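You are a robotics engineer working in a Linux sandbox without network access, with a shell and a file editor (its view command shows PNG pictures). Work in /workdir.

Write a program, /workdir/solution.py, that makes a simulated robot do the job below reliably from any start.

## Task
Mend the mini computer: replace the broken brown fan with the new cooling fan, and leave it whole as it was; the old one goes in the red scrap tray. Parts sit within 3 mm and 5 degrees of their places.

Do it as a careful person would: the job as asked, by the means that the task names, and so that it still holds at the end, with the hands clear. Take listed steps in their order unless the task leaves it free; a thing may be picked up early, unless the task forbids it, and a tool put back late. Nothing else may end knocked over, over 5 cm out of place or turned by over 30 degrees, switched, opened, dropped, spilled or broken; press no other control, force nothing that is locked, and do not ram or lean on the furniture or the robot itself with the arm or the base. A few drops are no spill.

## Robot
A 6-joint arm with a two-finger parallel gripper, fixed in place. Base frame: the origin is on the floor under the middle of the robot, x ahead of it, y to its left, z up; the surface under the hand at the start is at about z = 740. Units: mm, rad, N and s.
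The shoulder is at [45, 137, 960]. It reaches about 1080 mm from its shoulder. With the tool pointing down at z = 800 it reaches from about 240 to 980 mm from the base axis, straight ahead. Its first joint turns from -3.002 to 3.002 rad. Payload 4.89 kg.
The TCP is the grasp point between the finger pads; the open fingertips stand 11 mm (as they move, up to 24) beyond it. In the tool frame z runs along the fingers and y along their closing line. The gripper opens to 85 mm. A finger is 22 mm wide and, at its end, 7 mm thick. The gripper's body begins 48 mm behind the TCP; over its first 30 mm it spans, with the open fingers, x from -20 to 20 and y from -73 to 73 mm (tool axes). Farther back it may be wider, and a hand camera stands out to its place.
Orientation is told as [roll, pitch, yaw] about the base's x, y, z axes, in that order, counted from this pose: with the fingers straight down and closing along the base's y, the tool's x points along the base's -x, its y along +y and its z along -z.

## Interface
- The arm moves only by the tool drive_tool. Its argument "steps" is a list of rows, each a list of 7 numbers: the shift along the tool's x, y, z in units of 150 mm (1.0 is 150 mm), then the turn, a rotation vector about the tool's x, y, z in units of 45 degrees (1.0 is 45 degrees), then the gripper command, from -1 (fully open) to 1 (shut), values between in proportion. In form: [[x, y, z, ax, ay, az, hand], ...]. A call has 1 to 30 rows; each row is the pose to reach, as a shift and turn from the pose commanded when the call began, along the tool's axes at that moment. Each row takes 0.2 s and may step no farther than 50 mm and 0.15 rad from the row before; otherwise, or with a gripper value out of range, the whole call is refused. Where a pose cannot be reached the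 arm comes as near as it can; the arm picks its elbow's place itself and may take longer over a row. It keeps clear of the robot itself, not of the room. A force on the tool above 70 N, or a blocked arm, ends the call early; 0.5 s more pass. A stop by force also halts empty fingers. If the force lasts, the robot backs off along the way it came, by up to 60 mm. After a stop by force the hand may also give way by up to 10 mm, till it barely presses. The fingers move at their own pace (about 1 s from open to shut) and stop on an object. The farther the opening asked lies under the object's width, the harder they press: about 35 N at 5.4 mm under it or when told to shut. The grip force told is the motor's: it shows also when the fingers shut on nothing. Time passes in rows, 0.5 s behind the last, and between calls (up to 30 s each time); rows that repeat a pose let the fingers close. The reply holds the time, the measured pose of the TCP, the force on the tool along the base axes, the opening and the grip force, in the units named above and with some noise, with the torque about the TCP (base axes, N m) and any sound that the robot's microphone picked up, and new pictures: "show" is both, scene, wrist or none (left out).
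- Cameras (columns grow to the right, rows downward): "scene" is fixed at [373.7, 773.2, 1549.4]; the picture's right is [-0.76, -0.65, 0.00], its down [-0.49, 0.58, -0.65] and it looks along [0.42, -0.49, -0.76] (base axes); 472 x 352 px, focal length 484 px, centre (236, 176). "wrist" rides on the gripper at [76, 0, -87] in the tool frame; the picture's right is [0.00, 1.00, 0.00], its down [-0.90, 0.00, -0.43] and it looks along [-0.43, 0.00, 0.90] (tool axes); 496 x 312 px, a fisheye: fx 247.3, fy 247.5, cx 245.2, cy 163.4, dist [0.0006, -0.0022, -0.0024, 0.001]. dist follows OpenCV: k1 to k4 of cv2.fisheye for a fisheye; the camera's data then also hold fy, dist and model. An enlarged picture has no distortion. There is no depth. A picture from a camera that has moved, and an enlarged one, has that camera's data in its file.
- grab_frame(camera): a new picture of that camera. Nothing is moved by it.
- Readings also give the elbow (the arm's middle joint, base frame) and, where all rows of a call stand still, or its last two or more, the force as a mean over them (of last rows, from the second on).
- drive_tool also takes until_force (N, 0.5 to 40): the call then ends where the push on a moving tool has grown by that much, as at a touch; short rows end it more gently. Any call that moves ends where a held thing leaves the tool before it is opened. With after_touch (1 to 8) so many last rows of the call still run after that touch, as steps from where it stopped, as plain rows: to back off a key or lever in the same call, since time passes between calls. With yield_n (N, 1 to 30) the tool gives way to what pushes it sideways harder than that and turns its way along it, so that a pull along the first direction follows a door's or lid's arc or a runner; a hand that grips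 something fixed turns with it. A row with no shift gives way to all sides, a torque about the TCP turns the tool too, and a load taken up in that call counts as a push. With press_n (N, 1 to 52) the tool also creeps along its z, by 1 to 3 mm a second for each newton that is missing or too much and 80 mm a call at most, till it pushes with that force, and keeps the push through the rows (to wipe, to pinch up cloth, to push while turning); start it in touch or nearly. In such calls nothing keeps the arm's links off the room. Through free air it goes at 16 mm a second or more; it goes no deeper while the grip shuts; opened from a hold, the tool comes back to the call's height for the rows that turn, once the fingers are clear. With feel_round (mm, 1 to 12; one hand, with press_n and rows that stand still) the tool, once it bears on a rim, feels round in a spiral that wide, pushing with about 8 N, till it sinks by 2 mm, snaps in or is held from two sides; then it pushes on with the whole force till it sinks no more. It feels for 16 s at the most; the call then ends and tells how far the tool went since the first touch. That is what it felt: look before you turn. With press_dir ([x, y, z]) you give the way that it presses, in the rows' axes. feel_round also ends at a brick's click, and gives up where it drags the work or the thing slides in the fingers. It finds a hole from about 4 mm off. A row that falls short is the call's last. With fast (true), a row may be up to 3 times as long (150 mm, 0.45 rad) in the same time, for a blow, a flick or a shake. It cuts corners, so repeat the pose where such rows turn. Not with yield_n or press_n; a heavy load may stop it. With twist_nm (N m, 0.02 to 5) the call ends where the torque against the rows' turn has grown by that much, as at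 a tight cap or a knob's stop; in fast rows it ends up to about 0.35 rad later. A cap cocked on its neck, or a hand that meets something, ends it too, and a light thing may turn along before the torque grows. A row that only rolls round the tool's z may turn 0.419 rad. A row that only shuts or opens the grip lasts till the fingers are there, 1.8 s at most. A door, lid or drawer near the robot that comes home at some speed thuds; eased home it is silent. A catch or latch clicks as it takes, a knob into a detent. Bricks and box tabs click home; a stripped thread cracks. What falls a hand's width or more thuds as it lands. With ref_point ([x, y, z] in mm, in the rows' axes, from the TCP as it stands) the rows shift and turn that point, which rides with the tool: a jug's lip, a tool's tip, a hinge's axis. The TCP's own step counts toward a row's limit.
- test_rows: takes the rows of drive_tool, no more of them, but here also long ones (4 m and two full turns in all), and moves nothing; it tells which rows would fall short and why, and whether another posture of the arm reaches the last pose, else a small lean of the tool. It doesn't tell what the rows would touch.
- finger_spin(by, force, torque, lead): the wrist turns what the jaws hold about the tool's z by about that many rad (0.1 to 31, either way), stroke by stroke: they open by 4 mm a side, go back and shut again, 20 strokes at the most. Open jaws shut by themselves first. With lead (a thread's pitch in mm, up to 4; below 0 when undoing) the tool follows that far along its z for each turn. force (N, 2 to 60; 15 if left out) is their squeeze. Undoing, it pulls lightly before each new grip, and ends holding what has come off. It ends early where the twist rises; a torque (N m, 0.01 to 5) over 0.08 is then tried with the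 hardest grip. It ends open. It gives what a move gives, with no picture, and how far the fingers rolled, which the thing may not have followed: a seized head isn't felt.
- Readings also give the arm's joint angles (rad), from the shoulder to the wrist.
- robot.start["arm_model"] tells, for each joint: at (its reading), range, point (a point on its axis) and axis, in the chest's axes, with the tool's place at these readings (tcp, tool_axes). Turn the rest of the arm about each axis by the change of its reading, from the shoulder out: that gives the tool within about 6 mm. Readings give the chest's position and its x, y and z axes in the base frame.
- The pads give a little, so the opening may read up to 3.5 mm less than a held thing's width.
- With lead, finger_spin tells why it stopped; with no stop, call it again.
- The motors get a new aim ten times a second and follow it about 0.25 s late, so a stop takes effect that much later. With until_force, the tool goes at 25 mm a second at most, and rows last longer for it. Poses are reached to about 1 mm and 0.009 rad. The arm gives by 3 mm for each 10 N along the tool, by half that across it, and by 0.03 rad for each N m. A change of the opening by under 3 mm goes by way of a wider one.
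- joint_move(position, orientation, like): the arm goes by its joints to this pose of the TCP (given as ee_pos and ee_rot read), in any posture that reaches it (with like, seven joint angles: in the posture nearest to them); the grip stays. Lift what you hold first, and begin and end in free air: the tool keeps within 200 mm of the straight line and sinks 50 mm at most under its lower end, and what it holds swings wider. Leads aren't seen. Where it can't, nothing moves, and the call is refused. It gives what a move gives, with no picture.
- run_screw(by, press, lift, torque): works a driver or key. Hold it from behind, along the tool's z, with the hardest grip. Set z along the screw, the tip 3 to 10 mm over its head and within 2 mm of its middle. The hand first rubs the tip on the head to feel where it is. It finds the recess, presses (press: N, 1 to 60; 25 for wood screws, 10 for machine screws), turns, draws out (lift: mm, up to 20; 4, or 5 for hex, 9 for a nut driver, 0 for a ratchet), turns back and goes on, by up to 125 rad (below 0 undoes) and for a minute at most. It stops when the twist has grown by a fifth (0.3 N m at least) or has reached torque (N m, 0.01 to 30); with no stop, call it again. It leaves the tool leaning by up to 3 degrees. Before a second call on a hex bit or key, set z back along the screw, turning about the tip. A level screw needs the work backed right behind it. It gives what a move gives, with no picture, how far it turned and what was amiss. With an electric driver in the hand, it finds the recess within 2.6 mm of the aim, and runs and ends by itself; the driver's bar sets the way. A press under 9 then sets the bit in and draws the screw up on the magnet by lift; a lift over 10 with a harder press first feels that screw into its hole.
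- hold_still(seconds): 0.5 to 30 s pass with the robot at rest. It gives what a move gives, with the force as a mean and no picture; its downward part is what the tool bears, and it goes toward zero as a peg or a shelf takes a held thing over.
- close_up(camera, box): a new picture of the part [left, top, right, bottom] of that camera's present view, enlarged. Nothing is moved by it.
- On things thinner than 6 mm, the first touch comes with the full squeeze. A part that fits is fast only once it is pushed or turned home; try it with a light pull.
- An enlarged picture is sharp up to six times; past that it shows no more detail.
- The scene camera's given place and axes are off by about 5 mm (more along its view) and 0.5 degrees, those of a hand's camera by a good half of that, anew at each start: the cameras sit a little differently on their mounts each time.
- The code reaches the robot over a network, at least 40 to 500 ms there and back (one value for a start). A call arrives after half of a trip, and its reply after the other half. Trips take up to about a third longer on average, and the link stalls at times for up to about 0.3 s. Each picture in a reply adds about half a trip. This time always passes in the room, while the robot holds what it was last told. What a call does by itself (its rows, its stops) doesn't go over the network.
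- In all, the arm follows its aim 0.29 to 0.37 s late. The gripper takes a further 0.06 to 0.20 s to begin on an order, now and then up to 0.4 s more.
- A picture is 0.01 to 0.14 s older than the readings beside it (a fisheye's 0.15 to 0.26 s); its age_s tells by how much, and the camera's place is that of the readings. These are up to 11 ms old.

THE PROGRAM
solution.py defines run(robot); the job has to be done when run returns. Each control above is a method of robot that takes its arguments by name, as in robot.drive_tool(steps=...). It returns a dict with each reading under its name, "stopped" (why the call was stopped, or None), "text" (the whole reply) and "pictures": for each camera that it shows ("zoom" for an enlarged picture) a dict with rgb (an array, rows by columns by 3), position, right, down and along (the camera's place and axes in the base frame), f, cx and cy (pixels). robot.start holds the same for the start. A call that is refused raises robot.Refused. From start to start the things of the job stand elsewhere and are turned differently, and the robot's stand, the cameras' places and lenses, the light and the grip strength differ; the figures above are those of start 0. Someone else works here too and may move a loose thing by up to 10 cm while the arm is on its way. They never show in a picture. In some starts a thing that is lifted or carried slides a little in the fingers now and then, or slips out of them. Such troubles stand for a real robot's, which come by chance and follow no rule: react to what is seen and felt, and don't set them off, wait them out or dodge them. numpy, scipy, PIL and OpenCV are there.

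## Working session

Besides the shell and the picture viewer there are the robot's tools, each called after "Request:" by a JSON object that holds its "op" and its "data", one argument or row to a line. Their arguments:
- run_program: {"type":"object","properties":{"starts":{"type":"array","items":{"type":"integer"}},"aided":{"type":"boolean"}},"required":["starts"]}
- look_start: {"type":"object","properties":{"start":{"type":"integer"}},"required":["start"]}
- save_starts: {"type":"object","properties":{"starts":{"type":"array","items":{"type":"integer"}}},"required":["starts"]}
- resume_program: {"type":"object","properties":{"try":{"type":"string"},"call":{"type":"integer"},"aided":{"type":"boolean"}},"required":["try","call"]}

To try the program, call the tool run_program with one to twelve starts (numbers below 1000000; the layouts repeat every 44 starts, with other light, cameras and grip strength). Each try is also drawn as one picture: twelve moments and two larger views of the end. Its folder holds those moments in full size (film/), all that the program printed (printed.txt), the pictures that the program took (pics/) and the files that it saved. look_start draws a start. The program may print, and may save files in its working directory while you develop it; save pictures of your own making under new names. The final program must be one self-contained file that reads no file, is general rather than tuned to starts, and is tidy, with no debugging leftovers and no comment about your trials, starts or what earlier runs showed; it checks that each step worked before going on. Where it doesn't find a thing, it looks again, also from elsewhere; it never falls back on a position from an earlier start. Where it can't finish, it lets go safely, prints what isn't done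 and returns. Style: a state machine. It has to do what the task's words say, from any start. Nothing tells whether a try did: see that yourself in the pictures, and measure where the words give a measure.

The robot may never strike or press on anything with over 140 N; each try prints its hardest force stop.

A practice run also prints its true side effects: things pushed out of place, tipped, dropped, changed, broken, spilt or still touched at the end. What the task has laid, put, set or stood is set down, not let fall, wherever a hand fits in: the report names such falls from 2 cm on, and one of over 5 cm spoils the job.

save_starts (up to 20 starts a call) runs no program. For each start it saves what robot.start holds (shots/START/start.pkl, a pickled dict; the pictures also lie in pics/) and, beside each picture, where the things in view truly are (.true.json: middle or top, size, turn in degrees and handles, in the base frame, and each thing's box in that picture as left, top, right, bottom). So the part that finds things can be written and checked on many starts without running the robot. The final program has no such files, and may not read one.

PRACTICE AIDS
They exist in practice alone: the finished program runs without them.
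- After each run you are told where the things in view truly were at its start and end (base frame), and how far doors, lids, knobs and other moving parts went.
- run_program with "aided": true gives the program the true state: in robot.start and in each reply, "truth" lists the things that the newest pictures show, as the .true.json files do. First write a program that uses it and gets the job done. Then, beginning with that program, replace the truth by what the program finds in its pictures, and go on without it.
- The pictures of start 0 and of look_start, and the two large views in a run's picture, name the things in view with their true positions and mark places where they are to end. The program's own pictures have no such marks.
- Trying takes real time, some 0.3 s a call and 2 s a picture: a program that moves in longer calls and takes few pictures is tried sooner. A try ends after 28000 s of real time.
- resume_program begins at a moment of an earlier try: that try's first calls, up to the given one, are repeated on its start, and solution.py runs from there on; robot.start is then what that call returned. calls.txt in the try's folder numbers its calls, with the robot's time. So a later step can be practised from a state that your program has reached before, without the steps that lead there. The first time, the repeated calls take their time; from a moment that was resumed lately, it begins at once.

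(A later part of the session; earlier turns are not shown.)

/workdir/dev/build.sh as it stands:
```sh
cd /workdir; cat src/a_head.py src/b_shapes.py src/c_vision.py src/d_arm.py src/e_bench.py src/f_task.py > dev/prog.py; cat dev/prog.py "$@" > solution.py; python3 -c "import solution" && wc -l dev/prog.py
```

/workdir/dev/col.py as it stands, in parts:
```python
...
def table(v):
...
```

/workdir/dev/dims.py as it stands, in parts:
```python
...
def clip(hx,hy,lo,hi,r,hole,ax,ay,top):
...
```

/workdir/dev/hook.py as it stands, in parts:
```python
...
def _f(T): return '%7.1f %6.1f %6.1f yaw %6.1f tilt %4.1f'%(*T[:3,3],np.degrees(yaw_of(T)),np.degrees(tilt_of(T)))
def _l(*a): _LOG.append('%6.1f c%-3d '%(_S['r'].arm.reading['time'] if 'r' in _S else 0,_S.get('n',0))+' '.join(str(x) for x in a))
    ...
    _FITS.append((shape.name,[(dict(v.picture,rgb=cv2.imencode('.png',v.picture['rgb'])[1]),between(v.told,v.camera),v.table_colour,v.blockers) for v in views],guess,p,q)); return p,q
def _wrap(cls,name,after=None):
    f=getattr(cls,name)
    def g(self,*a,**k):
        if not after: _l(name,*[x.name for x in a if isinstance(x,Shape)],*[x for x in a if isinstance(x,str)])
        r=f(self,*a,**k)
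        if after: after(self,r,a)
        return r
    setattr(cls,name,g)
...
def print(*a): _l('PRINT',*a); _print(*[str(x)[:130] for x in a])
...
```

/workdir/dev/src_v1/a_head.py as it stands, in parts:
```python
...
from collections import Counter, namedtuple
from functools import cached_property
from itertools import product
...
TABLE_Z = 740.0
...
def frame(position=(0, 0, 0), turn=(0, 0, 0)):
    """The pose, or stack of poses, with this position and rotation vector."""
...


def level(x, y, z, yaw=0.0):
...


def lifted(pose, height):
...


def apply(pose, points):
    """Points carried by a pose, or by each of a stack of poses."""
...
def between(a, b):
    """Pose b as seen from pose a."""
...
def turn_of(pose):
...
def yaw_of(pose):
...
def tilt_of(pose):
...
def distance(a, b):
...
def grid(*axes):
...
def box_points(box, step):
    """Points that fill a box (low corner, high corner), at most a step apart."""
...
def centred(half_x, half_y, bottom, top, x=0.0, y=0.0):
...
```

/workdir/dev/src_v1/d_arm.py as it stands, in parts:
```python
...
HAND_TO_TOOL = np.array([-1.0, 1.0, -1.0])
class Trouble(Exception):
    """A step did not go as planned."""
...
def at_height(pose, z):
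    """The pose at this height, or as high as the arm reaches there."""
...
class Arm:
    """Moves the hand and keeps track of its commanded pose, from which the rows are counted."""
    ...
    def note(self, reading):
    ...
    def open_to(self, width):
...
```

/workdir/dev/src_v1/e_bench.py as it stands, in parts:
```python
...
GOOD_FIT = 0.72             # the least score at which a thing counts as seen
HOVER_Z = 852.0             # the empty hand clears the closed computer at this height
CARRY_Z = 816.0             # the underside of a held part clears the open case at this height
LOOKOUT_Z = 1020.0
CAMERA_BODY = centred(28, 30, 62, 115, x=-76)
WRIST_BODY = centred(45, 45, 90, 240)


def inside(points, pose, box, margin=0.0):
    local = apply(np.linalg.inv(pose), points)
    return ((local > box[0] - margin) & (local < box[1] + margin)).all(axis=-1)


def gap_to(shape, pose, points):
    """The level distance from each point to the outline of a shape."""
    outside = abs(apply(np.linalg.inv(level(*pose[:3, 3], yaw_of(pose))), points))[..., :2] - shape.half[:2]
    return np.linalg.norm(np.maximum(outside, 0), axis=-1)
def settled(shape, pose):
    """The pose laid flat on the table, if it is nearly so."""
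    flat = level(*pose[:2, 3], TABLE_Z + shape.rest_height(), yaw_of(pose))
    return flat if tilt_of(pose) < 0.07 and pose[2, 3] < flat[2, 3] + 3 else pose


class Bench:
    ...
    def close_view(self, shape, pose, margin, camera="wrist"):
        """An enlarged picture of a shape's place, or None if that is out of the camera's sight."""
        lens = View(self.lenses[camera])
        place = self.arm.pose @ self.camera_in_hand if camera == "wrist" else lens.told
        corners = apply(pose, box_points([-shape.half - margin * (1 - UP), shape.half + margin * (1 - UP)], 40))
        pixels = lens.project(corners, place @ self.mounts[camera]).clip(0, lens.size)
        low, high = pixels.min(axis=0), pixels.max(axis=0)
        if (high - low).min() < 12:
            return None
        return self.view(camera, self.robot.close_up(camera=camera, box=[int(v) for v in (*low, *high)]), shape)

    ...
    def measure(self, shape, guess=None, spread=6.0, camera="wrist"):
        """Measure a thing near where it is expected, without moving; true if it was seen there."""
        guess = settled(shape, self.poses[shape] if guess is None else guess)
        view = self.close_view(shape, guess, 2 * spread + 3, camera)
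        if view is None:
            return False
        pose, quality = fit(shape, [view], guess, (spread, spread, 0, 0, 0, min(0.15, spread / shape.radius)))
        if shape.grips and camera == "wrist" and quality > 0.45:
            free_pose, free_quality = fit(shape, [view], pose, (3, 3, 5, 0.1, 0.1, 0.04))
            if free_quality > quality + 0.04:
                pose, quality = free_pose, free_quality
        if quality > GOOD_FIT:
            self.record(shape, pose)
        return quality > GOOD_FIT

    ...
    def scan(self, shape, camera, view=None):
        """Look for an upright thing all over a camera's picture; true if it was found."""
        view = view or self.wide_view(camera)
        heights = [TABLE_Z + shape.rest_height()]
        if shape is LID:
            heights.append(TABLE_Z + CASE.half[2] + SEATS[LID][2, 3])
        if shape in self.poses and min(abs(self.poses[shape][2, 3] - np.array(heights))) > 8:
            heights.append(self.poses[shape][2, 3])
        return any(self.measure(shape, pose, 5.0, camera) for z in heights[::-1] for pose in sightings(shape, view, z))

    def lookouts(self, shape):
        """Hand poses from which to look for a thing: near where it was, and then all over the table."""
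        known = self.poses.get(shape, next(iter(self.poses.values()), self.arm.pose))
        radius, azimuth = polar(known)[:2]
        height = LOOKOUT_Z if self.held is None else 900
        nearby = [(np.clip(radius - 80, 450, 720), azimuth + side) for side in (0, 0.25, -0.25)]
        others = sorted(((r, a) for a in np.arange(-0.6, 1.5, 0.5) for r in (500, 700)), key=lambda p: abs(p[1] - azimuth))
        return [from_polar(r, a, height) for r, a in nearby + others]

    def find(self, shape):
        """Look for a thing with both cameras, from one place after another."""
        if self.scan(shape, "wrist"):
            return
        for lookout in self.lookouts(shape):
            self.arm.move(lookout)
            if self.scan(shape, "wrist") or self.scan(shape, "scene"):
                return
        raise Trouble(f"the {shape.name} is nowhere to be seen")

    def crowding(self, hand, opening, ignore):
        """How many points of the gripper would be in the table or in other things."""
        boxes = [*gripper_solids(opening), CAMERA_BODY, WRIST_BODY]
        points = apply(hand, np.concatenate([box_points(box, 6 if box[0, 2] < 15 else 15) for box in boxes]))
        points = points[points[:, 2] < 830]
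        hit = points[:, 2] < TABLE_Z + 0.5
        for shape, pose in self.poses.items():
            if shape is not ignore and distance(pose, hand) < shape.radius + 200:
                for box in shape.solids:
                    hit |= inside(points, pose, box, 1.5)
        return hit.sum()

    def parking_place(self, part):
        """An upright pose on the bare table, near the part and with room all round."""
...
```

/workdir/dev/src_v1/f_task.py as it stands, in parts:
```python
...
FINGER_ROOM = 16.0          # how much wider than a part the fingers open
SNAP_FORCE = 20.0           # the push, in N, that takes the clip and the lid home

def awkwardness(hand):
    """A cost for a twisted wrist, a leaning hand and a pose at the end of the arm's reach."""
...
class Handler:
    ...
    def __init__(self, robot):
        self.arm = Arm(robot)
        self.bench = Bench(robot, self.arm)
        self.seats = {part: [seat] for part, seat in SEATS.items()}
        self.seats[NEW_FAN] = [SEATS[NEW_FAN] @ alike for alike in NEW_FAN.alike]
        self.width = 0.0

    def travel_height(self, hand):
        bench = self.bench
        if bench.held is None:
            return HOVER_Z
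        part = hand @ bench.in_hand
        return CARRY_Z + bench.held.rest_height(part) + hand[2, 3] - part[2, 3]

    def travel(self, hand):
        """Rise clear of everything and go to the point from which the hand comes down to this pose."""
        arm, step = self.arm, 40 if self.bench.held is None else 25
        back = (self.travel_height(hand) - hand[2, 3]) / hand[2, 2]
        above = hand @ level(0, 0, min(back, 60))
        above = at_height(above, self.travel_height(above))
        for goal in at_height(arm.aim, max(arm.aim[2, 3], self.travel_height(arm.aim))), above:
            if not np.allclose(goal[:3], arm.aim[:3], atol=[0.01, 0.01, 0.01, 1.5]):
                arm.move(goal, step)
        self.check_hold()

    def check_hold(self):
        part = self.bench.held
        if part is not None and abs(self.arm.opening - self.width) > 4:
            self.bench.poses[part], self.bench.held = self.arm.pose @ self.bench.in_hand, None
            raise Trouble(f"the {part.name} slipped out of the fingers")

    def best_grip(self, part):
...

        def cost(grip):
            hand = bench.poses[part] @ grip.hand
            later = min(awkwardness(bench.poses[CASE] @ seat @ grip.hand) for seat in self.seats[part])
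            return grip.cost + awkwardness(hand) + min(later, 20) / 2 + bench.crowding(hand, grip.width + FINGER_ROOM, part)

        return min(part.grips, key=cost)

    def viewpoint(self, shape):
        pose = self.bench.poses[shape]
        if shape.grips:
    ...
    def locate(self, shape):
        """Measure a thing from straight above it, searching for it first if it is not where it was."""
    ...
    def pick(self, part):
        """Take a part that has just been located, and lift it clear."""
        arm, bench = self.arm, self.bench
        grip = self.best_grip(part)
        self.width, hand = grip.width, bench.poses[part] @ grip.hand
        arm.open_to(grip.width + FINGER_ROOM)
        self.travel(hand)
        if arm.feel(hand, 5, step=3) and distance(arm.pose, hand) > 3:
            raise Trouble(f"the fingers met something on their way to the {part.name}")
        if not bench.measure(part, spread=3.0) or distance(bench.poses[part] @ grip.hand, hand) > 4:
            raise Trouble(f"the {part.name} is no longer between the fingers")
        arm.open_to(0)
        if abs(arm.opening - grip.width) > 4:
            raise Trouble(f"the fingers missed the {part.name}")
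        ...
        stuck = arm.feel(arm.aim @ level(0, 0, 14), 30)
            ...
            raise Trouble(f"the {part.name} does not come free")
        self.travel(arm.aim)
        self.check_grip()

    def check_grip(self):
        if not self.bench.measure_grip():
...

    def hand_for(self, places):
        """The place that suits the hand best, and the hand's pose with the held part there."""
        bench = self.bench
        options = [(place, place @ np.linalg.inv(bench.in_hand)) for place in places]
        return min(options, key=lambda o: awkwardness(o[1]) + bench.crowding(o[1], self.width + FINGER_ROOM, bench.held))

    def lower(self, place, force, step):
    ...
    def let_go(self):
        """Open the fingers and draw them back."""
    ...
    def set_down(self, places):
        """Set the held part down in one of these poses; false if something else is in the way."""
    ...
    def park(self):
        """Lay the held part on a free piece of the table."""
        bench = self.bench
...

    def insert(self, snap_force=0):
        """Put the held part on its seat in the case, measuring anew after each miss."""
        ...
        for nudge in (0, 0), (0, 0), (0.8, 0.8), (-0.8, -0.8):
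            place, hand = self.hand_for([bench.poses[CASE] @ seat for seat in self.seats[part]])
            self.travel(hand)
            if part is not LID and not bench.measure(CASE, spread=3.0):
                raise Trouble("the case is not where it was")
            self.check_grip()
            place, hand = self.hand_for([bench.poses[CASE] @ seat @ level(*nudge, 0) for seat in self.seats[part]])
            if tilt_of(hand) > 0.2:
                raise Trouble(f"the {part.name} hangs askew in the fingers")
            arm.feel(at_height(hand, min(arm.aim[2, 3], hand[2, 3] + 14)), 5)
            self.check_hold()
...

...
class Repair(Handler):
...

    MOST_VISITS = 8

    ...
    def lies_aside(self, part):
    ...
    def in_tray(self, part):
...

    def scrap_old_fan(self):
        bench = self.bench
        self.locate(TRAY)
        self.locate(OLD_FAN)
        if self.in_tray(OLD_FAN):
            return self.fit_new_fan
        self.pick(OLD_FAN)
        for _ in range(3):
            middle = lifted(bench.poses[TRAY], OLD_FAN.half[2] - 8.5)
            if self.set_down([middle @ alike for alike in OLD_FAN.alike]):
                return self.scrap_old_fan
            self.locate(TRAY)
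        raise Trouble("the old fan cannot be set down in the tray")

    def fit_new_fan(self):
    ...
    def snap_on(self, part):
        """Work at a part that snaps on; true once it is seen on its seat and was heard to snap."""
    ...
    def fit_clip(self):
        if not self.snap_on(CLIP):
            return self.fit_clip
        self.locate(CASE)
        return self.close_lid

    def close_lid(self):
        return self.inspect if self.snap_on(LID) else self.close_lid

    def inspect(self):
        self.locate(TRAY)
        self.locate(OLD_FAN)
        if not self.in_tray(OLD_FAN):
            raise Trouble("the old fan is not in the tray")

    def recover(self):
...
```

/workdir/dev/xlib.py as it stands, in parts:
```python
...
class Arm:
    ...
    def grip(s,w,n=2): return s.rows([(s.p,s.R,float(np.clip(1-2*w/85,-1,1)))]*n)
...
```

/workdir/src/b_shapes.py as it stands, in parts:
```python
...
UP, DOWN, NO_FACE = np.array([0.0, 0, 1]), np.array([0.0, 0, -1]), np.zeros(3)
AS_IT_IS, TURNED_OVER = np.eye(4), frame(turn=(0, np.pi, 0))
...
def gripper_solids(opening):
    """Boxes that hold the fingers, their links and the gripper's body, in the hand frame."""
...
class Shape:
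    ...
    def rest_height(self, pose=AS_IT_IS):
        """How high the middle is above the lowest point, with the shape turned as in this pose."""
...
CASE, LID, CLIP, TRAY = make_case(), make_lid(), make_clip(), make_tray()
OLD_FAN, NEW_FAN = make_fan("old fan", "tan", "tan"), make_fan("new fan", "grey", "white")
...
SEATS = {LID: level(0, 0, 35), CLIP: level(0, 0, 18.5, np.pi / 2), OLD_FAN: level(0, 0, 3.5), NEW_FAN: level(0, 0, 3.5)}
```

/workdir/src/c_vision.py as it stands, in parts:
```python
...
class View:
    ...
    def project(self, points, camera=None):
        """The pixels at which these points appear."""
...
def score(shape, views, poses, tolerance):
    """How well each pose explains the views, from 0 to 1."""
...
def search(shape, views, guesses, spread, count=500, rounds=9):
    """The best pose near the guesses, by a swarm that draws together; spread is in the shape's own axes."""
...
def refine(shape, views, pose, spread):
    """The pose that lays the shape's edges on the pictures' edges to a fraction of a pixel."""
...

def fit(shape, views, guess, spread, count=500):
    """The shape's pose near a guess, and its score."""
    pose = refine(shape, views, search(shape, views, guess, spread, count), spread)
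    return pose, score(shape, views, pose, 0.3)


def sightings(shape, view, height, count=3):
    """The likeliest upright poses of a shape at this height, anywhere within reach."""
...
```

```bash
cd /workdir && python3 - <<'EOF'
def sub(f,a,b):
    s=open(f).read(); assert s.count(a)==1,(f,a,s.count(a)); open(f,'w').write(s.replace(a,b))
f='src/e_bench.py'
sub(f,'''HOVER_Z = 852.0             # the empty hand clears the closed computer at this height
CARRY_Z = 816.0             # the underside of a held part clears the open case at this height
LOOKOUT_Z = 1020.0
CAMERA_BODY = centred(28, 30, 62, 115, x=-76)
WRIST_BODY = centred(45, 45, 90, 240)

''','''LOOKOUT_Z = 1020.0
FALL_REACH = 130.0          # how far from the hand a fallen part is sought
CAMERA_BODY = centred(28, 30, 62, 115, x=-76)
WRIST_BODY = centred(45, 45, 90, 240)


@cache
def hand_points(opening):
    """Points that fill the gripper, the camera and the wrist, in the hand frame."""
    boxes = [*gripper_solids(opening), CAMERA_BODY, WRIST_BODY]
    return np.concatenate([box_points(box, 6 if box[0, 2] < 15 else 15) for box in boxes])

''')
sub('src/a_head.py','import cached_property','import cache, cached_property')
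sub(f,'''    return flat if tilt_of(pose) < 0.07 and pose[2, 3] < flat[2, 3] + 3 else pose
''','''    return flat if tilt_of(pose) < 0.08 and pose[2, 3] < flat[2, 3] + 2.5 else pose


def fit_resting(shape, view, guess, spread):
    """Like fit, for a thing that is taken to rest as guessed unless the view clearly says otherwise."""
    sliding = (spread, spread, 0, 0, 0, min(0.15, spread / shape.radius))
    pose, quality = fit(shape, [view], settled(shape, guess), sliding)
    if shape.grips and quality > 0.45:
        free_pose, free_quality = fit(shape, [view], np.array([pose, pose @ TURNED_OVER]), (3, 3, 5, 0.1, 0.1, 0.04))
        if free_quality > quality + 0.06:
            return fit(shape, [view], settled(shape, free_pose), (3, 3, 0, 0, 0, 0.04))
    return pose, quality
''')
sub(f,'''        guess = settled(shape, self.poses[shape] if guess is None else guess)
''','''        guess = self.poses[shape] if guess is None else guess
''')
sub(f,'''        pose, quality = fit(shape, [view], guess, (spread, spread, 0, 0, 0, min(0.15, spread / shape.radius)))
        if shape.grips and camera == "wrist" and quality > 0.45:
            free_pose, free_quality = fit(shape, [view], pose, (3, 3, 5, 0.1, 0.1, 0.04))
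            if free_quality > quality + 0.04:
                pose, quality = free_pose, free_quality
''','''        pose, quality = fit_resting(shape, view, guess, spread)
''')
sub(f,'''        corners = apply(pose, box_points([-shape.half - margin * (1 - UP), shape.half + margin * (1 - UP)], 40))
        pixels = lens.project(corners, place @ self.mounts[camera]).clip(0, lens.size)
''','''        corners = apply(pose, shape.corners)[:, None] + grid((-margin, margin), (-margin, margin), [0])
        pixels = lens.project(corners.reshape(-1, 3), place @ self.mounts[camera]).clip(0, lens.size)
''')
sub(f,'''        return any(self.measure(shape, pose, 5.0, camera) for z in heights[::-1] for pose in sightings(shape, view, z))
''','''        return any(self.measure(shape, pose, 5.0, camera) for z in heights for pose in sightings(shape, view, z))

    def scan_nearby(self, part):
        """Look for a part that lies any way up near its last place; true if it was found."""
        if not part.grips or part not in self.poses:
            return False
        view = self.close_view(part, self.poses[part], FALL_REACH)
        return view is not None and self.measure(part, tumbled(part, view, self.poses[part][:3, 3], FALL_REACH), 3.0)
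''')
sub(f,'''            if self.scan(shape, "wrist") or self.scan(shape, "scene"):''','''            if self.scan(shape, "wrist") or self.scan_nearby(shape) or self.scan(shape, "scene"):''')
sub(f,'''        nearby = [(np.clip(radius - 80, 450, 720), azimuth + side) for side in (0, 0.25, -0.25)]''','''        nearby = [(np.clip(radius - back, 450, 760), azimuth + side) for back, side in ((60, 0), (0, 0.2), (0, -0.2))]''')
sub(f,'''        boxes = [*gripper_solids(opening), CAMERA_BODY, WRIST_BODY]
        points = apply(hand, np.concatenate([box_points(box, 6 if box[0, 2] < 15 else 15) for box in boxes]))
''','''        points = apply(hand, hand_points(opening))
''')
sub(f,'''    def crowding(''','''    def skyline(self):
        """The height of the highest thing on the table."""
        return max(apply(pose, shape.corners)[:, 2].max() for shape, pose in self.poses.items() if shape is not self.held)

    def crowding(''')
f='src/f_task.py'
sub(f,'''SNAP_FORCE''' + ''' = 20.0 ''','''HOVER_Z = 852.0             # the empty hand clears the closed computer at this height
CLEARANCE = 16.0            # how far a carried part passes over the highest thing on the table
SNAP_FORCE = 20.0 ''')
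sub(f,'''        self.width = 0.0

    def travel_height(self, hand):
        bench = self.bench
        if bench.held is None:
            return HOVER_Z
        part = hand @ bench.in_hand
        return CARRY_Z + bench.held.rest_height(part) + hand[2, 3] - part[2, 3]
''','''        self.width = 0.0
        self.failed_grips = []

    def travel_height(self, hand):
        """The height at which the hand, turned as in this pose, clears everything with what it holds."""
        bench = self.bench
        points, least = hand_points(50), HOVER_Z
        if bench.held is not None:
            points, least = np.r_[points, apply(bench.in_hand, bench.held.corners)], TABLE_Z
        return max(least, bench.skyline() + CLEARANCE - (points @ hand[2, :3]).min())
''')
sub(f,'''        back = (self.travel_height(hand) - hand[2, 3]) / hand[2, 2]
        above = hand @ level(0, 0, min(back, 60))
        above = at_height(above, self.travel_height(above))
''','''        back = (self.travel_height(hand) - hand[2, 3]) / max(hand[2, 2], 0.6)
        above = at_height(hand @ level(0, 0, back), self.travel_height(hand))
''')
sub(f,'''    def check_hold(self):
        part = self.bench.held
        if part is not None and abs(self.arm.opening - self.width) > 4:
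            self.bench.poses[part], self.bench.held = self.arm.pose @ self.bench.in_hand, None
            raise Trouble(f"the {part.name} slipped out of the fingers")
''','''    def lost_hold(self):
        """True if the fingers have just lost their part, which is then expected below them."""
        bench, part = self.bench, self.bench.held
        if part is None or abs(self.arm.opening - self.width) < 4:
            return False
        pose, bench.held = self.arm.pose @ bench.in_hand, None
        over_case = gap_to(CASE, bench.poses[CASE], pose[:3, 3][None])[0] == 0
        height = (bench.poses[CASE] @ SEATS[part])[2, 3] if over_case else TABLE_Z + part.rest_height()
        bench.poses[part] = level(*pose[:2, 3], height, yaw_of(pose))
        return True

    def check_hold(self):
        if self.lost_hold():
            raise Trouble("the part slipped out of the fingers")
''')
sub(f,'''        def cost(grip):
            hand = bench.poses[part] @ grip.hand
            later = min(awkwardness(bench.poses[CASE] @ seat @ grip.hand) for seat in self.seats[part])
            return grip.cost + awkwardness(hand) + min(later, 20) / 2 + bench.crowding(hand, grip.width + FINGER_ROOM, part)

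        return min(part.grips, key=cost)
''','''        def cost(grip):
            hand = bench.poses[part] @ grip.hand
            later = min(awkwardness(bench.poses[CASE] @ seat @ grip.hand) for seat in self.seats[part])
            failures = sum(np.allclose(between(failed, hand), AS_IT_IS, atol=[0.1, 0.1, 0.1, 4]) for failed in self.failed_grips)
            crowding = bench.crowding(hand, grip.width + FINGER_ROOM, part)
            return grip.cost + awkwardness(hand) + min(later, 20) / 2 + 4 * failures + crowding

        return min((grip for grip in part.grips if tilt_of(bench.poses[part] @ grip.hand) < 1.3), key=cost)
''')
sub(f,'''        arm.open_to(grip.width + FINGER_ROOM)
        self.travel(hand)
''','''        self.failed_grips.append(hand)
        arm.open_to(grip.width + FINGER_ROOM)
        self.travel(hand)
''')
sub(f,'''        self.travel(arm.aim)
        self.check_grip()

''','''        self.failed_grips.pop()
        self.travel(arm.aim)
        self.check_grip()

''')
sub(f,'''        options = [(place, place @ np.linalg.inv(bench.in_hand)) for place in places]
        return min(options, key=lambda o: awkwardness(o[1]) + bench.crowding(o[1], self.width + FINGER_ROOM, bench.held))
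''','''
        def cost(place):
            hand = place @ np.linalg.inv(bench.in_hand)
            return 8 * tilt_of(place) + awkwardness(hand) + bench.crowding(hand, self.width + FINGER_ROOM, bench.held)

        best = min(places, key=cost)
        return best, best @ np.linalg.inv(bench.in_hand)
''')
sub(f,'''        bench = self.bench
        for _ in range(3):
            place = bench.parking_place(bench.held)
            if self.set_down([place @ alike for alike in bench.held.alike] if awkwardness(place) > 2 else [place]):
                return
            bench.bare &= gap_to(bench.held, place, bench.cells) > 0
        raise Trouble(f"the {bench.held.name} cannot be set down")
''','''        bench, part = self.bench, self.bench.held
        for _ in range(3):
            place = bench.parking_place(part)
            if self.hangs_askew():
                turns = product(np.arange(8) * np.pi / 4, np.linspace(-0.88, 0.88, 23))
                places = [level(0, 0, 0, yaw) @ frame(turn=(0, pitch, 0)) @ bench.in_hand for yaw, pitch in turns]
                for pose in places:
                    pose[:3, 3] = *place[:2, 3], TABLE_Z + part.rest_height(pose)
            else:
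                places = [place @ alike for alike in part.alike]
            if self.set_down(places):
                return
            bench.bare &= gap_to(part, place, bench.cells) > 0
        raise Trouble(f"the {part.name} cannot be set down")
''')
sub(f,'''        """Lay the held part on a free piece of the table."""''','''        """Lay the held part on a free piece of the table, as nearly upright as the hand can."""''')
sub(f,'''    def hand_for(''','''    def hangs_askew(self):
        return tilt_of(self.bench.in_hand) > 0.15

    def check_straight(self):
        if self.hangs_askew():
            raise Trouble(f"the {self.bench.held.name} hangs askew and has to be taken anew")

    def hand_for(''')
sub(f,'''            place, hand = self.hand_for([bench.poses[CASE] @ seat for seat in self.seats[part]])
            self.travel(hand)
            if part is not LID and not bench.measure(CASE, spread=3.0):
                raise Trouble("the case is not where it was")
            self.check_grip()
''','''            self.check_straight()
            place, hand = self.hand_for([bench.poses[CASE] @ seat for seat in self.seats[part]])
            self.travel(hand)
            if part is not LID and not bench.measure(CASE, spread=3.0):
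                self.locate(CASE)
                continue
            self.check_grip()
            self.check_straight()
''')
sub(f,'''            if tilt_of(hand) > 0.2:
                raise Trouble(f"the {part.name} hangs askew in the fingers")
''','')
sub(f,'''    MOST_VISITS = 8''','''    MOST_VISITS = 12''')
sub(f,'''    def scrap_old_fan(self):
        bench = self.bench
        self.locate(TRAY)
        self.locate(OLD_FAN)
        if self.in_tray(OLD_FAN):
            return self.fit_new_fan
        self.pick(OLD_FAN)
        for _ in range(3):
            middle = lifted(bench.poses[TRAY], OLD_FAN.half[2] - 8.5)
            if self.set_down([middle @ alike for alike in OLD_FAN.alike]):
                return self.scrap_old_fan
            self.locate(TRAY)
        raise Trouble("the old fan cannot be set down in the tray")
''','''    def bin_old_fan(self):
        """Work at the old fan; true once it is seen in the tray."""
        self.locate(TRAY)
        self.locate(OLD_FAN)
        if self.in_tray(OLD_FAN):
            return True
        self.pick(OLD_FAN)
        for _ in range(3):
            self.check_straight()
            middle = lifted(self.bench.poses[TRAY], OLD_FAN.half[2] - 8.5)
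            if self.set_down([middle @ alike for alike in OLD_FAN.alike]):
                return False
            self.locate(TRAY)
        raise Trouble("the old fan cannot be set down in the tray")

    def scrap_old_fan(self):
        return self.fit_new_fan if self.bin_old_fan() else self.scrap_old_fan
''')
sub(f,'''        if not self.snap_on(CLIP):
            return self.fit_clip
        self.locate(CASE)
        return self.close_lid

    def close_lid(self):
        return self.inspect if self.snap_on(LID) else self.close_lid

    def inspect(self):
        self.locate(TRAY)
        self.locate(OLD_FAN)
        if not self.in_tray(OLD_FAN):
            raise Trouble("the old fan is not in the tray")
''','''        return self.close_lid if self.snap_on(CLIP) else self.fit_clip

    def close_lid(self):
        if self.lies_aside(LID):
            self.locate(CASE)
        return self.inspect if self.snap_on(LID) else self.close_lid

    def inspect(self):
        return None if self.bin_old_fan() else self.inspect
''')
sub(f,'''                self.check_hold()
                if self.bench.held is not None:
                    self.park()
                else:
                    self.let_go()
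''','''                if self.lost_hold() or self.bench.held is None:
                    self.let_go()
                else:
                    self.park()
''')
sub('src/c_vision.py','''    pose = refine(shape, views, search(shape, views, guess, spread, count), spread)''','''    pose = refine(shape, views, search(shape, views, guesses, spread), spread)''')
sub('src/c_vision.py','''def fit(shape, views, guess, spread, count=500):
    """The shape's pose near a guess, and its score."""''','''def fit(shape, views, guesses, spread):
    """The shape's pose near one or more guesses, and its score."""''')
# hook: log tumbled as fits
s=open('dev/hook.py').read()
s=s.replace("def _wrap(","""_tum=tumbled
def tumbled(shape,v,around,reach):
    p=_tum(shape,v,around,reach); q=score(shape,[v],p,.3)
    _l('   fit#%d'%len(_FITS),shape.name,_f(p),'q %.2f'%q,'TUMBLED')
    _FITS.append((shape.name,[(dict(v.picture,rgb=cv2.imencode('.png',v.picture['rgb'])[1]),between(v.told,v.camera),v.table_colour,v.blockers)],level(*around),p,q)); return p
def _wrap(""",1)
open('dev/hook.py','w').write(s)
EOF
cat > dev/drop.py <<'EOF'

# ---- practice only: lets go of the carried part at chosen places
_D=dict(n=0,part=None,t=None); _DR=None
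_drv=Arm.drive
def _drop_drive(s,poses,**o):
    global _DR
    b=_S['r'].bench
    if _DR is None: _DR=np.random.default_rng(int(abs(s.reading['ee_pos'][0]*1000+s.reading['wrist_force'][0]*100))+SALT)
    if b.held is not _D['part']:
        _D['part']=b.held
        _D['t']=_DR.uniform(*RANGE) if b.held is not None and _D['n']<MAXDROP and _DR.random()<PDROP.get(b.held.name,0) else None
    if b.held is not None and _D['t'] is not None and len(poses)>1 and s.grip>0:
        P=[between(b.poses[CASE],p@b.in_hand)[:3,3] for p in [s.aim]+list(poses)]
        u=np.array([max(abs(p[0])/80,abs(p[1])/70) for p in P]); t=_D['t']
        k=None
        if t<0:
            ks=[i for i in range(1,len(P)) if u[i]<0.1 and P[i][2]-b.held.rest_height()>30+16+t*60 and P[i-1][2]-b.held.rest_height()<=30+16+t*60 or u[i]<0.1 and P[i][2]-b.held.rest_height()<=30+16+t*60<P[i-1][2]-b.held.rest_height()]
            k=ks[0]-1 if ks else None
        else:
            ks=np.nonzero((u[1:]-t)*(u[:-1]-t)<0)[0]; k=ks[0] if len(ks) else None
        if k is not None:
            _D['t']=None; _D['n']+=1
            ps=list(poses[:k+4]); ps+=[ps[-1]]*(k+4-len(ps)); ps=ps[:30]
            steps=[between(s.aim,p) for p in ps]; g=1-2*(_S['r'].width+14)/85
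            rows=[[*(HAND_TO_TOOL*x[:3,3]/150),*(HAND_TO_TOOL*turn_of(x)*4/np.pi),1.0 if i<k else g] for i,x in enumerate(steps)]
            _l('INDUCED',b.held.name,round(t,2),np.round(P[k+1]))
            s.note(s.robot.drive_tool(steps=np.array(rows).tolist())); s.aim=ps[-1]
            s.note(s.robot.drive_tool(steps=[[0,0,0,0,0,0,1.0]],show='scene'))
            return 'the held thing left the tool'
    return _drv(s,poses,**o)
Arm.drive=_drop_drive
EOF
echo "SALT=1; MAXDROP=3; RANGE=(-0.3,1.4); PDROP={'lid':.35,'clip':.45,'old fan':.5,'new fan':.6}" > dev/par.py
sh dev/build.sh dev/hook.py dev/par.py dev/drop.py && python3 - <<'EOF'
import sys; sys.path.insert(0,'/workdir')
import solution as S,numpy as np,time
print([(s.name,len(s.grips),len(s.edges),s.half,s.rest_height()) for s in (S.LID,S.CLIP,S.NEW_FAN)])
EOF
```

```text
1205 dev/prog.py
[('lid', 78, 254, array([80., 70., 12.]), np.float64(12.0)), ('clip', 234, 236, array([49.8 ,  7.95,  7.2 ]), np.float64(7.5)), ('new fan', 312, 288, array([25. , 25. ,  7.5]), np.float64(7.5))]
```

```bash
cd /workdir && cat > dev/ed.py <<'EOF'
def sub(f,a,b):
    f='/workdir/src/'+f if '/' not in f else f
    s=open(f).read(); assert s.count(a)==1,(f,a,s.count(a)); open(f,'w').write(s.replace(a,b))
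EOF
python3 - <<'EOF'
import sys; sys.path.insert(0,'dev')
from ed import sub
f='e_bench.py'
sub(f,'''    if shape.grips and quality > 0.45:
''','''    if shape.grips and quality > 0.45 and distance(view.camera, pose) < 500:
''')
sub(f,'''        heights = [TABLE_Z + shape.rest_height()]
        if shape is LID:
            heights.append(TABLE_Z + CASE.half[2] + SEATS[LID][2, 3])
        if shape in self.poses and min(abs(self.poses[shape][2, 3] - np.array(heights))) > 8:
            heights.append(self.poses[shape][2, 3])
''','''        heights = [TABLE_Z + shape.rest_height()]
        if shape is LID and CLIP not in self.poses:
            heights.insert(0, TABLE_Z + CASE.half[2] + SEATS[LID][2, 3])
''')
EOF
sh dev/build.sh dev/hook.py dev/par.py dev/drop.py
```

```text
1203 dev/prog.py
```

Request:
{"op": "run_program", "data": {
  "starts": [19,20,21,24,25,26,27,28],
  "aided": true
}}

```text
start 19: the program ran to its end; ended at 325 s after 162 calls; force stops 0; side effects: none; picture: runs/015_start19/film.png
truly, at the start (base frame, mm): mini computer case middle [608.0, 441.0, 770.0], turned -118.0 degrees; cooling fan middle [762.0, 429.0, 747.0], turned -98.0 degrees; vented lid middle [608.0, 441.0, 805.0], turned -118.0 degrees; red scrap tray top [877.0, 203.0, 744.0], turned -124.0 degrees; red scrap tray middle [877.0, 203.0, 752.0], turned -124.0 degrees
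truly, at the end (base frame, mm): mini computer case middle [607.0, 441.0, 770.0], turned -118.0 degrees; vented lid middle [607.0, 441.0, 805.0], turned -117.0 degrees; broken brown fan middle [878.0, 203.0, 751.0], turned -124.0 degrees; red scrap tray top [877.0, 203.0, 744.0], turned -124.0 degrees; red scrap tray middle [877.0, 203.0, 752.0], turned -124.0 degrees
Trouble with the step to put the lid back: the held thing left the tool
Trouble with the step to put the lid back: the lid is no longer between the fingers
Done: the new fan is in, the computer is closed and the old fan is in the tray.

start 20: the program ran to its end; ended at 223 s after 101 calls; force stops 0; side effects: none; picture: runs/015_start20/film.png
truly, at the start (base frame, mm): mini computer case middle [732.0, 546.0, 770.0], turned -40.0 degrees; cooling fan middle [743.0, 268.0, 747.0], turned 148.0 degrees; vented lid middle [732.0, 546.0, 805.0], turned -40.0 degrees; red scrap tray top [573.0, 279.0, 744.0], turned 9.0 degrees; red scrap tray middle [573.0, 279.0, 752.0], turned 9.0 degrees
truly, at the end (base frame, mm): mini computer case middle [732.0, 546.0, 770.0], turned -40.0 degrees; cooling fan middle [743.0, 268.0, 747.0], turned 148.0 degrees; vented lid middle [732.0, 546.0, 805.0], turned -40.0 degrees; red scrap tray top [573.0, 279.0, 744.0], turned 9.0 degrees; red scrap tray middle [573.0, 279.0, 752.0], turned 9.0 degrees
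Trouble with the step to calibrate the hand camera: the views of the lid disagree
Trouble with the step to calibrate the hand camera: the views of the lid disagree
Trouble with the step to calibrate the hand camera: the views of the lid disagree
Trouble with the step to calibrate the hand camera: the views of the lid disagree
Trouble with the step to calibrate the hand camera: the views of the lid disagree
Trouble with the step to calibrate the hand camera: the views of the lid disagree
Trouble with the step to calibrate the hand camera: the views of the lid disagree
Trouble with the step to calibrate the hand camera: the views of the lid disagree
Trouble with the step to calibrate the hand camera: the views of the lid disagree
Trouble with the step to calibrate the hand camera: the views of the lid disagree
Trouble with the step to calibrate the hand camera: the views of the lid disagree
Trouble with the step to calibrate the hand camera: the views of the lid disagree
Not done: calibrate the hand camera; take the lid off; look into the case; take the fan clip off; put the old fan in the tray; fit the new f

start 21: the program ran to its end; ended at 504 s after 273 calls; force stops 0; side effects: none; picture: runs/015_start21/film.png
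truly, at the start (base frame, mm): mini computer case middle [720.0, 427.0, 770.0], turned -141.0 degrees; cooling fan middle [508.0, 309.0, 747.0], turned -56.0 degrees; vented lid middle [720.0, 427.0, 805.0], turned -141.0 degrees; red scrap tray top [658.0, 170.0, 744.0], turned -114.0 degrees
truly, at the end (base frame, mm): mini computer case middle [719.0, 427.0, 770.0], turned -141.0 degrees; vented lid middle [719.0, 427.0, 805.0], turned -141.0 degrees; broken brown fan middle [658.0, 169.0, 751.0], turned 156.0 degrees; red scrap tray top [658.0, 170.0, 744.0], turned -114.0 degrees; red scrap tray middle [658.0, 170.0, 752.0], turned -114.0 degrees
Trouble with the step to take the fan clip off: the held thing left the tool
Trouble with the step to take the fan clip off: the clip is no longer between the fingers
Trouble with the step to take the fan clip off: the clip cannot be made out
Trouble with the step to take the fan clip off: the clip is no longer between the fingers
Trouble with the step to put the old fan in the tray: the held thing left the tool
Trouble with the step to fit the new fan: the fingers met something on their way to the new fan
Trouble with the step to fit the new fan: the part slipped out of the fingers
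Done: the new fan is in, the computer is closed and the old fan is in the tray.

start 24: the program ran to its end; ended at 664 s after 478 calls; force stops 1, the hardest at 70 N; side effects: none; picture: runs/015_start24/film.png
truly, at the start (base frame, mm): mini computer case middle [703.0, 641.0, 770.0], turned -64.0 degrees; cooling fan middle [653.0, 454.0, 747.0], turned 67.0 degrees; vented lid middle [703.0, 641.0, 805.0], turned -64.0 degrees; red scrap tray top [596.0, 267.0, 744.0], turned -122.0 degrees; red scrap tray middle [596.0, 267.0, 752.0], turned -122.0 degrees
truly, at the end (base frame, mm): mini computer case middle [703.0, 641.0, 770.0], turned -64.0 degrees; cooling fan middle [653.0, 454.0, 747.0], turned 67.0 degrees; blue fan clip middle [731.0, 580.0, 764.0], turned -64.0 degrees; vented lid middle [500.0, 551.0, 752.0], turned -64.0 degrees; broken brown fan middle [703.0, 640.0, 773.0], turned -64.0 degrees; red scrap tray top [596.0, 267.0, 744.0], turned -122.0 degrees; red scrap tray middle [596.0, 267.0, 752.0], turned -122.0 degrees
Trouble with the step to take the fan clip off: the held thing left the tool
Trouble with the step to take the fan clip off: the clip cannot be made out
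Trouble with the step to take the fan clip off: the clip cannot be made out
Trouble with the step to take the fan clip off: the fingers met something on their way to the clip
Trouble with the step to take the fan clip off: the fingers met something on their way to the clip
Trouble with the step to take the fan clip off: stopped in row 6: the force on the tool passed its limit at 70 N (the readings are
Trouble with the step to take the fan clip off: the clip cannot be made out
Trouble with the step to take the fan clip off: the clip cannot be made out
Trouble with the step to take the fan clip off: the clip cannot be made out
Trouble with the step to take the fan clip off: the clip cannot be made out
Trouble with the step to take the fan clip off: the clip cannot be made out
Trouble with the step to take the fan clip off: the clip is no longer between the fingers
Not done: take the fan clip off; put the old fan in the tray; fit the new fan; put the clip back; put the lid back; check the result

start 25: the program ran to its end; ended at 1404 s after 990 calls; force stops 5, the hardest at 82 N; side effects: none; picture: runs/015_start25/film.png
truly, at the start (base frame, mm): mini computer case middle [723.0, 575.0, 770.0], turned -79.0 degrees; cooling fan middle [720.0, 417.0, 747.0], turned -82.0 degrees; vented lid middle [723.0, 575.0, 805.0], turned -79.0 degrees; red scrap tray top [774.0, 198.0, 744.0], turned -85.0 degrees; red scrap tray middle [774.0, 198.0, 752.0], turned -85.0 degrees
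truly, at the end (base frame, mm): mini computer case middle [722.0, 575.0, 770.0], turned -79.0 degrees; cooling fan middle [724.0, 483.0, 765.0], turned 99.0 degrees; blue fan clip middle [510.0, 659.0, 747.0], turned -80.0 degrees; vented lid middle [511.0, 480.0, 752.0], turned -79.0 degrees; broken brown fan middle [776.0, 198.0, 751.0], turned -85.0 degrees; red scrap tray top [774.0, 198.0, 744.0], turned -85.0 degrees; red scrap tray middle [774.0, 198.0, 752.0], turned -85.0 degrees
Trouble with the step to take the fan clip off: the held thing left the tool
Trouble with the step to fit the new fan: the held thing left the tool
Trouble with the step to fit the new fan: stopped in row 3: the force on the tool passed its limit at 82 N (the readings are from 
Trouble with the step to fit the new fan: stopped in row 4: the force on the tool passed its limit at 74 N (the readings are from 
Trouble with the step to fit the new fan: stopped in row 4: the force on the tool passed its limit at 80 N (the readings are from 
Trouble with the step to fit the new fan: stopped in row 5: the force on the tool passed its limit at 81 N (the readings are from 
Trouble with the step to fit the new fan: stopped in row 3: the held thing left the tool; the commanded pose is now the measured o
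Trouble with the step to fit the new fan: stopped in row 5: the force on the tool passed its limit at 80 N (the readings are from 
Trouble with the step to fit the new fan: stopped in row 3: the held thing left the tool; the commanded pose is now the measured o
Trouble with the step to fit the new fan: stopped in row 4: the held thing left the tool; the commanded pose is now the measured o
Trouble with the step to fit the new fan: stopped in row 3: the held thing left the tool; the commanded pose is now the measured o
Trouble with the step to fit the new fan: stopped in row 4: the held thing left the tool; the commanded pose is now the measured o
Trouble with the step to fit the new fan: stopped in row 3: the held thing left the tool; the commanded pose is now the measured o
Not done: fit the new fan; put the clip back; put the lid back; check the result

start 26: the program ran to its end; ended at 966 s after 427 calls; force stops 0; side effects: none; picture: runs/015_start26/film.png
truly, at the start (base frame, mm): mini computer case middle [599.0, 487.0, 770.0], turned -148.0 degrees; cooling fan middle [650.0, 315.0, 747.0], turned -157.0 degrees; vented lid middle [599.0, 487.0, 805.0], turned -148.0 degrees; red scrap tray top [502.0, 230.0, 744.0], turned -90.0 degrees
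truly, at the end (base frame, mm): mini computer case middle [632.0, 374.0, 770.0], turned -177.0 degrees; vented lid middle [632.0, 374.0, 805.0], turned -177.0 degrees; broken brown fan middle [487.0, 229.0, 751.0], turned -90.0 degrees; red scrap tray top [485.0, 229.0, 744.0], turned -90.0 degrees; red scrap tray middle [485.0, 229.0, 752.0], turned -90.0 degrees
Trouble with the step to take the lid off: the held thing left the tool
Trouble with the step to take the fan clip off: the clip does not sit in the fingers as it should
Trouble in freeing the hand: the clip does not sit in the fingers as it should
Trouble with the step to put the clip back: the held thing left the tool
Trouble with the step to put the clip back: the clip cannot be made out
Trouble with the step to put the clip back: the clip cannot be made out
Trouble with the step to put the clip back: the clip cannot be made out
Trouble with the step to put the clip back: the fingers met something on their way to the clip
Trouble with the step to put the clip back: the fingers met something on their way to the clip
Trouble with the step to put the clip back: the clip cannot be made out
Trouble with the step to put the clip back: stopped in row 5: the held thing left the tool; the commanded pose is now the measured
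Trouble with the step to put the clip back: the clip hangs askew and has to be taken anew
Trouble in freeing the hand: the clip cannot be set down
Trouble in freeing the hand: the clip cannot be set down
Trouble in freeing the hand: the held thing left the tool
Done: the new fan is in, the computer is closed and the old fan is in the tray.

start 27: the program ran to its end; ended at 213 s after 101 calls; force stops 0; side effects: none; picture: runs/015_start27/film.png
truly, at the start (base frame, mm): mini computer case middle [766.0, 413.0, 770.0], turned -108.0 degrees; cooling fan middle [621.0, 562.0, 747.0], turned 147.0 degrees; vented lid middle [766.0, 413.0, 805.0], turned -108.0 degrees; red scrap tray top [653.0, 150.0, 744.0], turned -121.0 degrees
truly, at the end (base frame, mm): mini computer case middle [766.0, 413.0, 770.0], turned -108.0 degrees; cooling fan middle [621.0, 562.0, 747.0], turned 147.0 degrees; vented lid middle [766.0, 413.0, 805.0], turned -108.0 degrees; red scrap tray top [653.0, 150.0, 744.0], turned -121.0 degrees; red scrap tray middle [653.0, 150.0, 752.0], turned -121.0 degrees
Trouble with the step to calibrate the hand camera: the views of the lid disagree
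Trouble with the step to calibrate the hand camera: the views of the lid disagree
Trouble with the step to calibrate the hand camera: the views of the lid disagree
Trouble with the step to calibrate the hand camera: the views of the lid disagree
Trouble with the step to calibrate the hand camera: the views of the lid disagree
Trouble with the step to calibrate the hand camera: the views of the lid disagree
Trouble with the step to calibrate the hand camera: the views of the lid disagree
Trouble with the step to calibrate the hand camera: the views of the lid disagree
Trouble with the step to calibrate the hand camera: the views of the lid disagree
Trouble with the step to calibrate the hand camera: the views of the lid disagree
Trouble with the step to calibrate the hand camera: the views of the lid disagree
Trouble with the step to calibrate the hand camera: the views of the lid disagree
Not done: calibrate the hand camera; take the lid off; look into the case; take the fan clip off; put the old fan in the tray; fit the new f

start 28: the program ran to its end; ended at 666 s after 304 calls; force stops 0; side effects: none; picture: runs/015_start28/film.png
truly, at the start (base frame, mm): mini computer case middle [913.0, -27.0, 770.0], turned -131.0 degrees; cooling fan middle [749.0, -137.0, 747.0], turned 124.0 degrees; vented lid middle [913.0, -27.0, 805.0], turned -131.0 degrees; red scrap tray top [735.0, -375.0, 744.0], turned -127.0 degrees
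truly, at the end (base frame, mm): mini computer case middle [912.0, -27.0, 770.0], turned -131.0 degrees; vented lid middle [912.0, -27.0, 805.0], turned -131.0 degrees; broken brown fan middle [734.0, -374.0, 751.0], turned -127.0 degrees; red scrap tray top [735.0, -375.0, 744.0], turned -127.0 degrees; red scrap tray middle [735.0, -375.0, 752.0], turned -127.0 degrees
Trouble with the step to take the lid off: the part slipped out of the fingers
Trouble with the step to put the old fan in the tray: the held thing left the tool
Trouble with the step to put the old fan in the tray: the old fan cannot be made out
Trouble with the step to put the old fan in the tray: the old fan is no longer between the fingers
Trouble with the step to put the old fan in the tray: the old fan hangs askew and has to be taken anew
Trouble in freeing the hand: the held thing left the tool
Trouble with the step to put the old fan in the tray: stopped in row 13: the held thing left the tool; the commanded pose is now t
Trouble with the step to put the clip back: the held thing left the tool
Trouble with the step to put the clip back: the clip hangs askew and has to be taken anew
Trouble with the step to put the clip back: the part slipped out of the fingers
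Trouble with the step to put the lid back: the part slipped out of the fingers
Done: the new fan is in, the computer is closed and the old fan is in the tray.
```

```bash
cd /workdir && head -42 runs/015_start20/log.txt | cut -c1-150; grep mount runs/015_start20/log.txt | head -4;  grep mount runs/015_start27/log.txt | head -3; grep -h mount runs/013_*/log.txt runs/015_start{19,21,24,25,26,28}/log.txt | cut -c12-
```

```text
   0.0 c0   survey
   0.0 c1           TRUTH mini computer case [732.0, 546.0, 770.0] -40.0 0
   0.0 c1           TRUTH cooling fan [743.0, 268.0, 747.0] 148.0 0
   0.0 c1           TRUTH vented lid [732.0, 546.0, 805.0] -40.0 0
   0.0 c1           TRUTH red scrap tray [573.0, 279.0, 752.0] 9.0 0
   0.0 c1   scan lid scene
   0.0 c2      fit#0 lid   738.1  562.3  805.0 yaw  139.7 tilt  0.0 q 0.88 
   0.0 c2   scan tray scene
   0.0 c3      fit#1 tray   577.6  290.5  752.5 yaw    9.1 tilt  0.0 q 0.92 
   0.0 c3   scan new fan scene
   0.0 c4      fit#2 new fan   746.6  279.3  747.5 yaw   57.9 tilt  0.0 q 0.92 
   6.7 c5         drive   583.4  434.6 1020.9 yaw   28.0 tilt  0.2 err [-0.   0.5  0.9] F [0.3, 0.2, 0.6] o 85.2  
   6.7 c7      fit#3 lid   732.4  546.3  805.0 yaw  139.6 tilt  0.0 q 0.90 
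   6.7 c7      fit#4 lid   730.7  545.5  800.9 yaw   19.7 tilt 179.9 q 0.97 6d
   6.7 c7      fit#5 lid   730.7  545.5  800.9 yaw   19.7 tilt 179.9 q 0.97 
   6.7 c8      fit#6 tray   574.8  278.5  752.5 yaw    8.5 tilt  0.0 q 0.94 
   6.7 c9      fit#7 new fan   740.9  266.5  747.5 yaw   57.4 tilt  0.0 q 0.96 
   6.7 c9      fit#8 new fan   740.0  267.1  749.0 yaw   57.5 tilt  0.3 q 0.96 6d
  13.1 c10        drive   385.7  405.2 1018.3 yaw   36.3 tilt  0.1 err [-0.7  0.4 -1.7] F [0.4, -0.3, 0.1] o 85.2  
  16.8 c12        drive   519.3  246.6 1018.7 yaw   13.5 tilt  0.2 err [ 1.1  0.8 -1.3] F [-0.6, -1.1, -0.1] o 85.2  
  16.8 c13  calibrate_camera
  23.0 c14        drive   691.5  515.0  900.8 yaw  109.6 tilt  0.1 err [-0.4  1.   0.8] F [-0.6, -0.7, -0.4] o 85.2  
  23.0 c15     fit#9 lid   733.2  542.8  800.1 yaw   10.3 tilt 179.6 q 0.98 6d
  28.9 c16        drive   676.5  501.5  889.6 yaw   19.6 tilt  0.1 err [ 0.2  0.1 -0.4] F [0.0, -0.1, 0.5] o 85.2  
  28.9 c17     fit#10 lid   729.9  545.5  800.4 yaw  114.8 tilt 179.8 q 0.97 6d
  31.8 c18        drive   730.3  547.0  860.1 yaw   19.6 tilt  0.1 err [-0.4  1.5  0.1] F [0.6, 0.0, -0.3] o 85.2  
  31.8 c19     fit#11 lid   729.4  545.2  800.4 yaw -172.4 tilt 179.6 q 0.98 6d
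  31.8 c19    mount [-4274.4  -765.1   -86.7] [  3.41 112.58   3.28] misfit 99.16
  31.8 c19  PRINT Trouble with the step to calibrate the hand camera: the views of the lid disagree
  31.8 c19  recover
  31.8 c19  let_go
  36.1 c20        drive   730.3  546.9  860.2 yaw   19.6 tilt  0.1 err [-0.4  1.4  0.2] F [-0.1, 0.2, 0.2] o 16.5  
  37.3 c21  calibrate_camera
  42.5 c22        drive   691.7  514.9  899.7 yaw  109.6 tilt  0.2 err [-0.2  0.9 -0.3] F [-0.5, 1.1, -0.2] o 16.5  
  42.5 c23     fit#12 lid   733.1  543.1  800.0 yaw    8.9 tilt 179.6 q 0.99 6d
  48.4 c24        drive   676.3  501.4  890.7 yaw   19.7 tilt  0.2 err [-0.   0.   0.7] F [0.0, -0.8, 0.7] o 16.5  
  48.4 c25     fit#13 lid   730.1  545.6  800.2 yaw   90.0 tilt 179.8 q 0.98 6d
  51.3 c26        drive   730.5  544.9  860.5 yaw   19.7 tilt  0.2 err [-0.2 -0.6  0.5] F [0.4, 0.5, 0.2] o 16.5  
  51.3 c27     fit#14 lid   729.3  545.0  800.3 yaw -179.4 tilt 179.7 q 0.99 6d
  51.3 c27    mount [   0.9  725.5 -835.2] [  1.34   6.47 -30.95] misfit 105.97
  51.3 c27  PRINT Trouble with the step to calibrate the hand camera: the views of the lid disagree
  51.3 c27  recover
  31.8 c19    mount [-4274.4  -765.1   -86.7] [  3.41 112.58   3.28] misfit 99.16
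  51.3 c27    mount [   0.9  725.5 -835.2] [  1.34   6.47 -30.95] misfit 105.97
  67.6 c34    mount [   8.2  615.9 -640.6] [  3.92   6.09 -30.55] misfit 165.75
  83.5 c41    mount [ 780.3 3087.2 1620.1] [ 58.93 -44.45 -36.92] misfit 35.87
  30.1 c19    mount [ 112.3 -108.2  131.8] [-33.33 -56.58 -14.18] misfit 158.65
  47.9 c27    mount [-67.6 159.7  90.4] [41.33  8.31 20.28] misfit 68.68
  63.5 c34    mount [-72.9 152.7  86. ] [39.31  9.88 20.58] misfit 65.01
   mount [-1.2 -0.5  0.3] [-0.08  0.01  0.14] misfit 0.37
   mount [-3.1  3.2 -2.1] [ 0.11 -0.12  0.21] misfit 0.47
   mount [-1.9  0.6  2.5] [-0.03 -0.05  0.03] misfit 0.31
   mount [-3.   1.7 -2.4] [ 0.03 -0.24  0.31] misfit 0.25
   mount [ 2.5 -0.9 -1.5] [-0.25  0.1  -0.06] misfit 0.25
   mount [-3.2 -0.2  5.5] [-0.27  0.13  0.04] misfit 0.41
   mount [ 1.2 -2.   0.2] [ 0.08 -0.01  0.6 ] misfit 0.30
   mount [-0.7  2.6 -1.6] [ 0.03 -0.02  0.05] misfit 0.27
   mount [ 5.9 -0.8  2.8] [ 0.08 -0.15 -0.62] misfit 0.27
   mount [0.5 1.3 4.4] [ 0.05  0.17 -0.13] misfit 0.24
   mount [2.8 0.8 0.8] [ 0.16 -0.05 -0.06] misfit 0.27
   mount [ 1.3  1.6 -2.2] [-0.04  0.21  0.11] misfit 0.38
   mount [-2.   0.8 -4.6] [ 0.14 -0.2   0.17] misfit 0.29
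   mount [-3.  -2.4 -0.2] [-0.02 -0.3   0.34] misfit 0.29
   mount [-1.6 -1.1  1.6] [ 0.27  0.05 -0.07] misfit 0.30
   mount [-1.5  0.4 -1.3] [-0.22  0.09  0.14] misfit 0.32
   mount [ 1.7 -0.6  3.1] [ 0.22 -0.1   0.14] misfit 0.25
   mount [ 3.7 -0.3  2.2] [-0.03  0.35 -0.07] misfit 0.38
```

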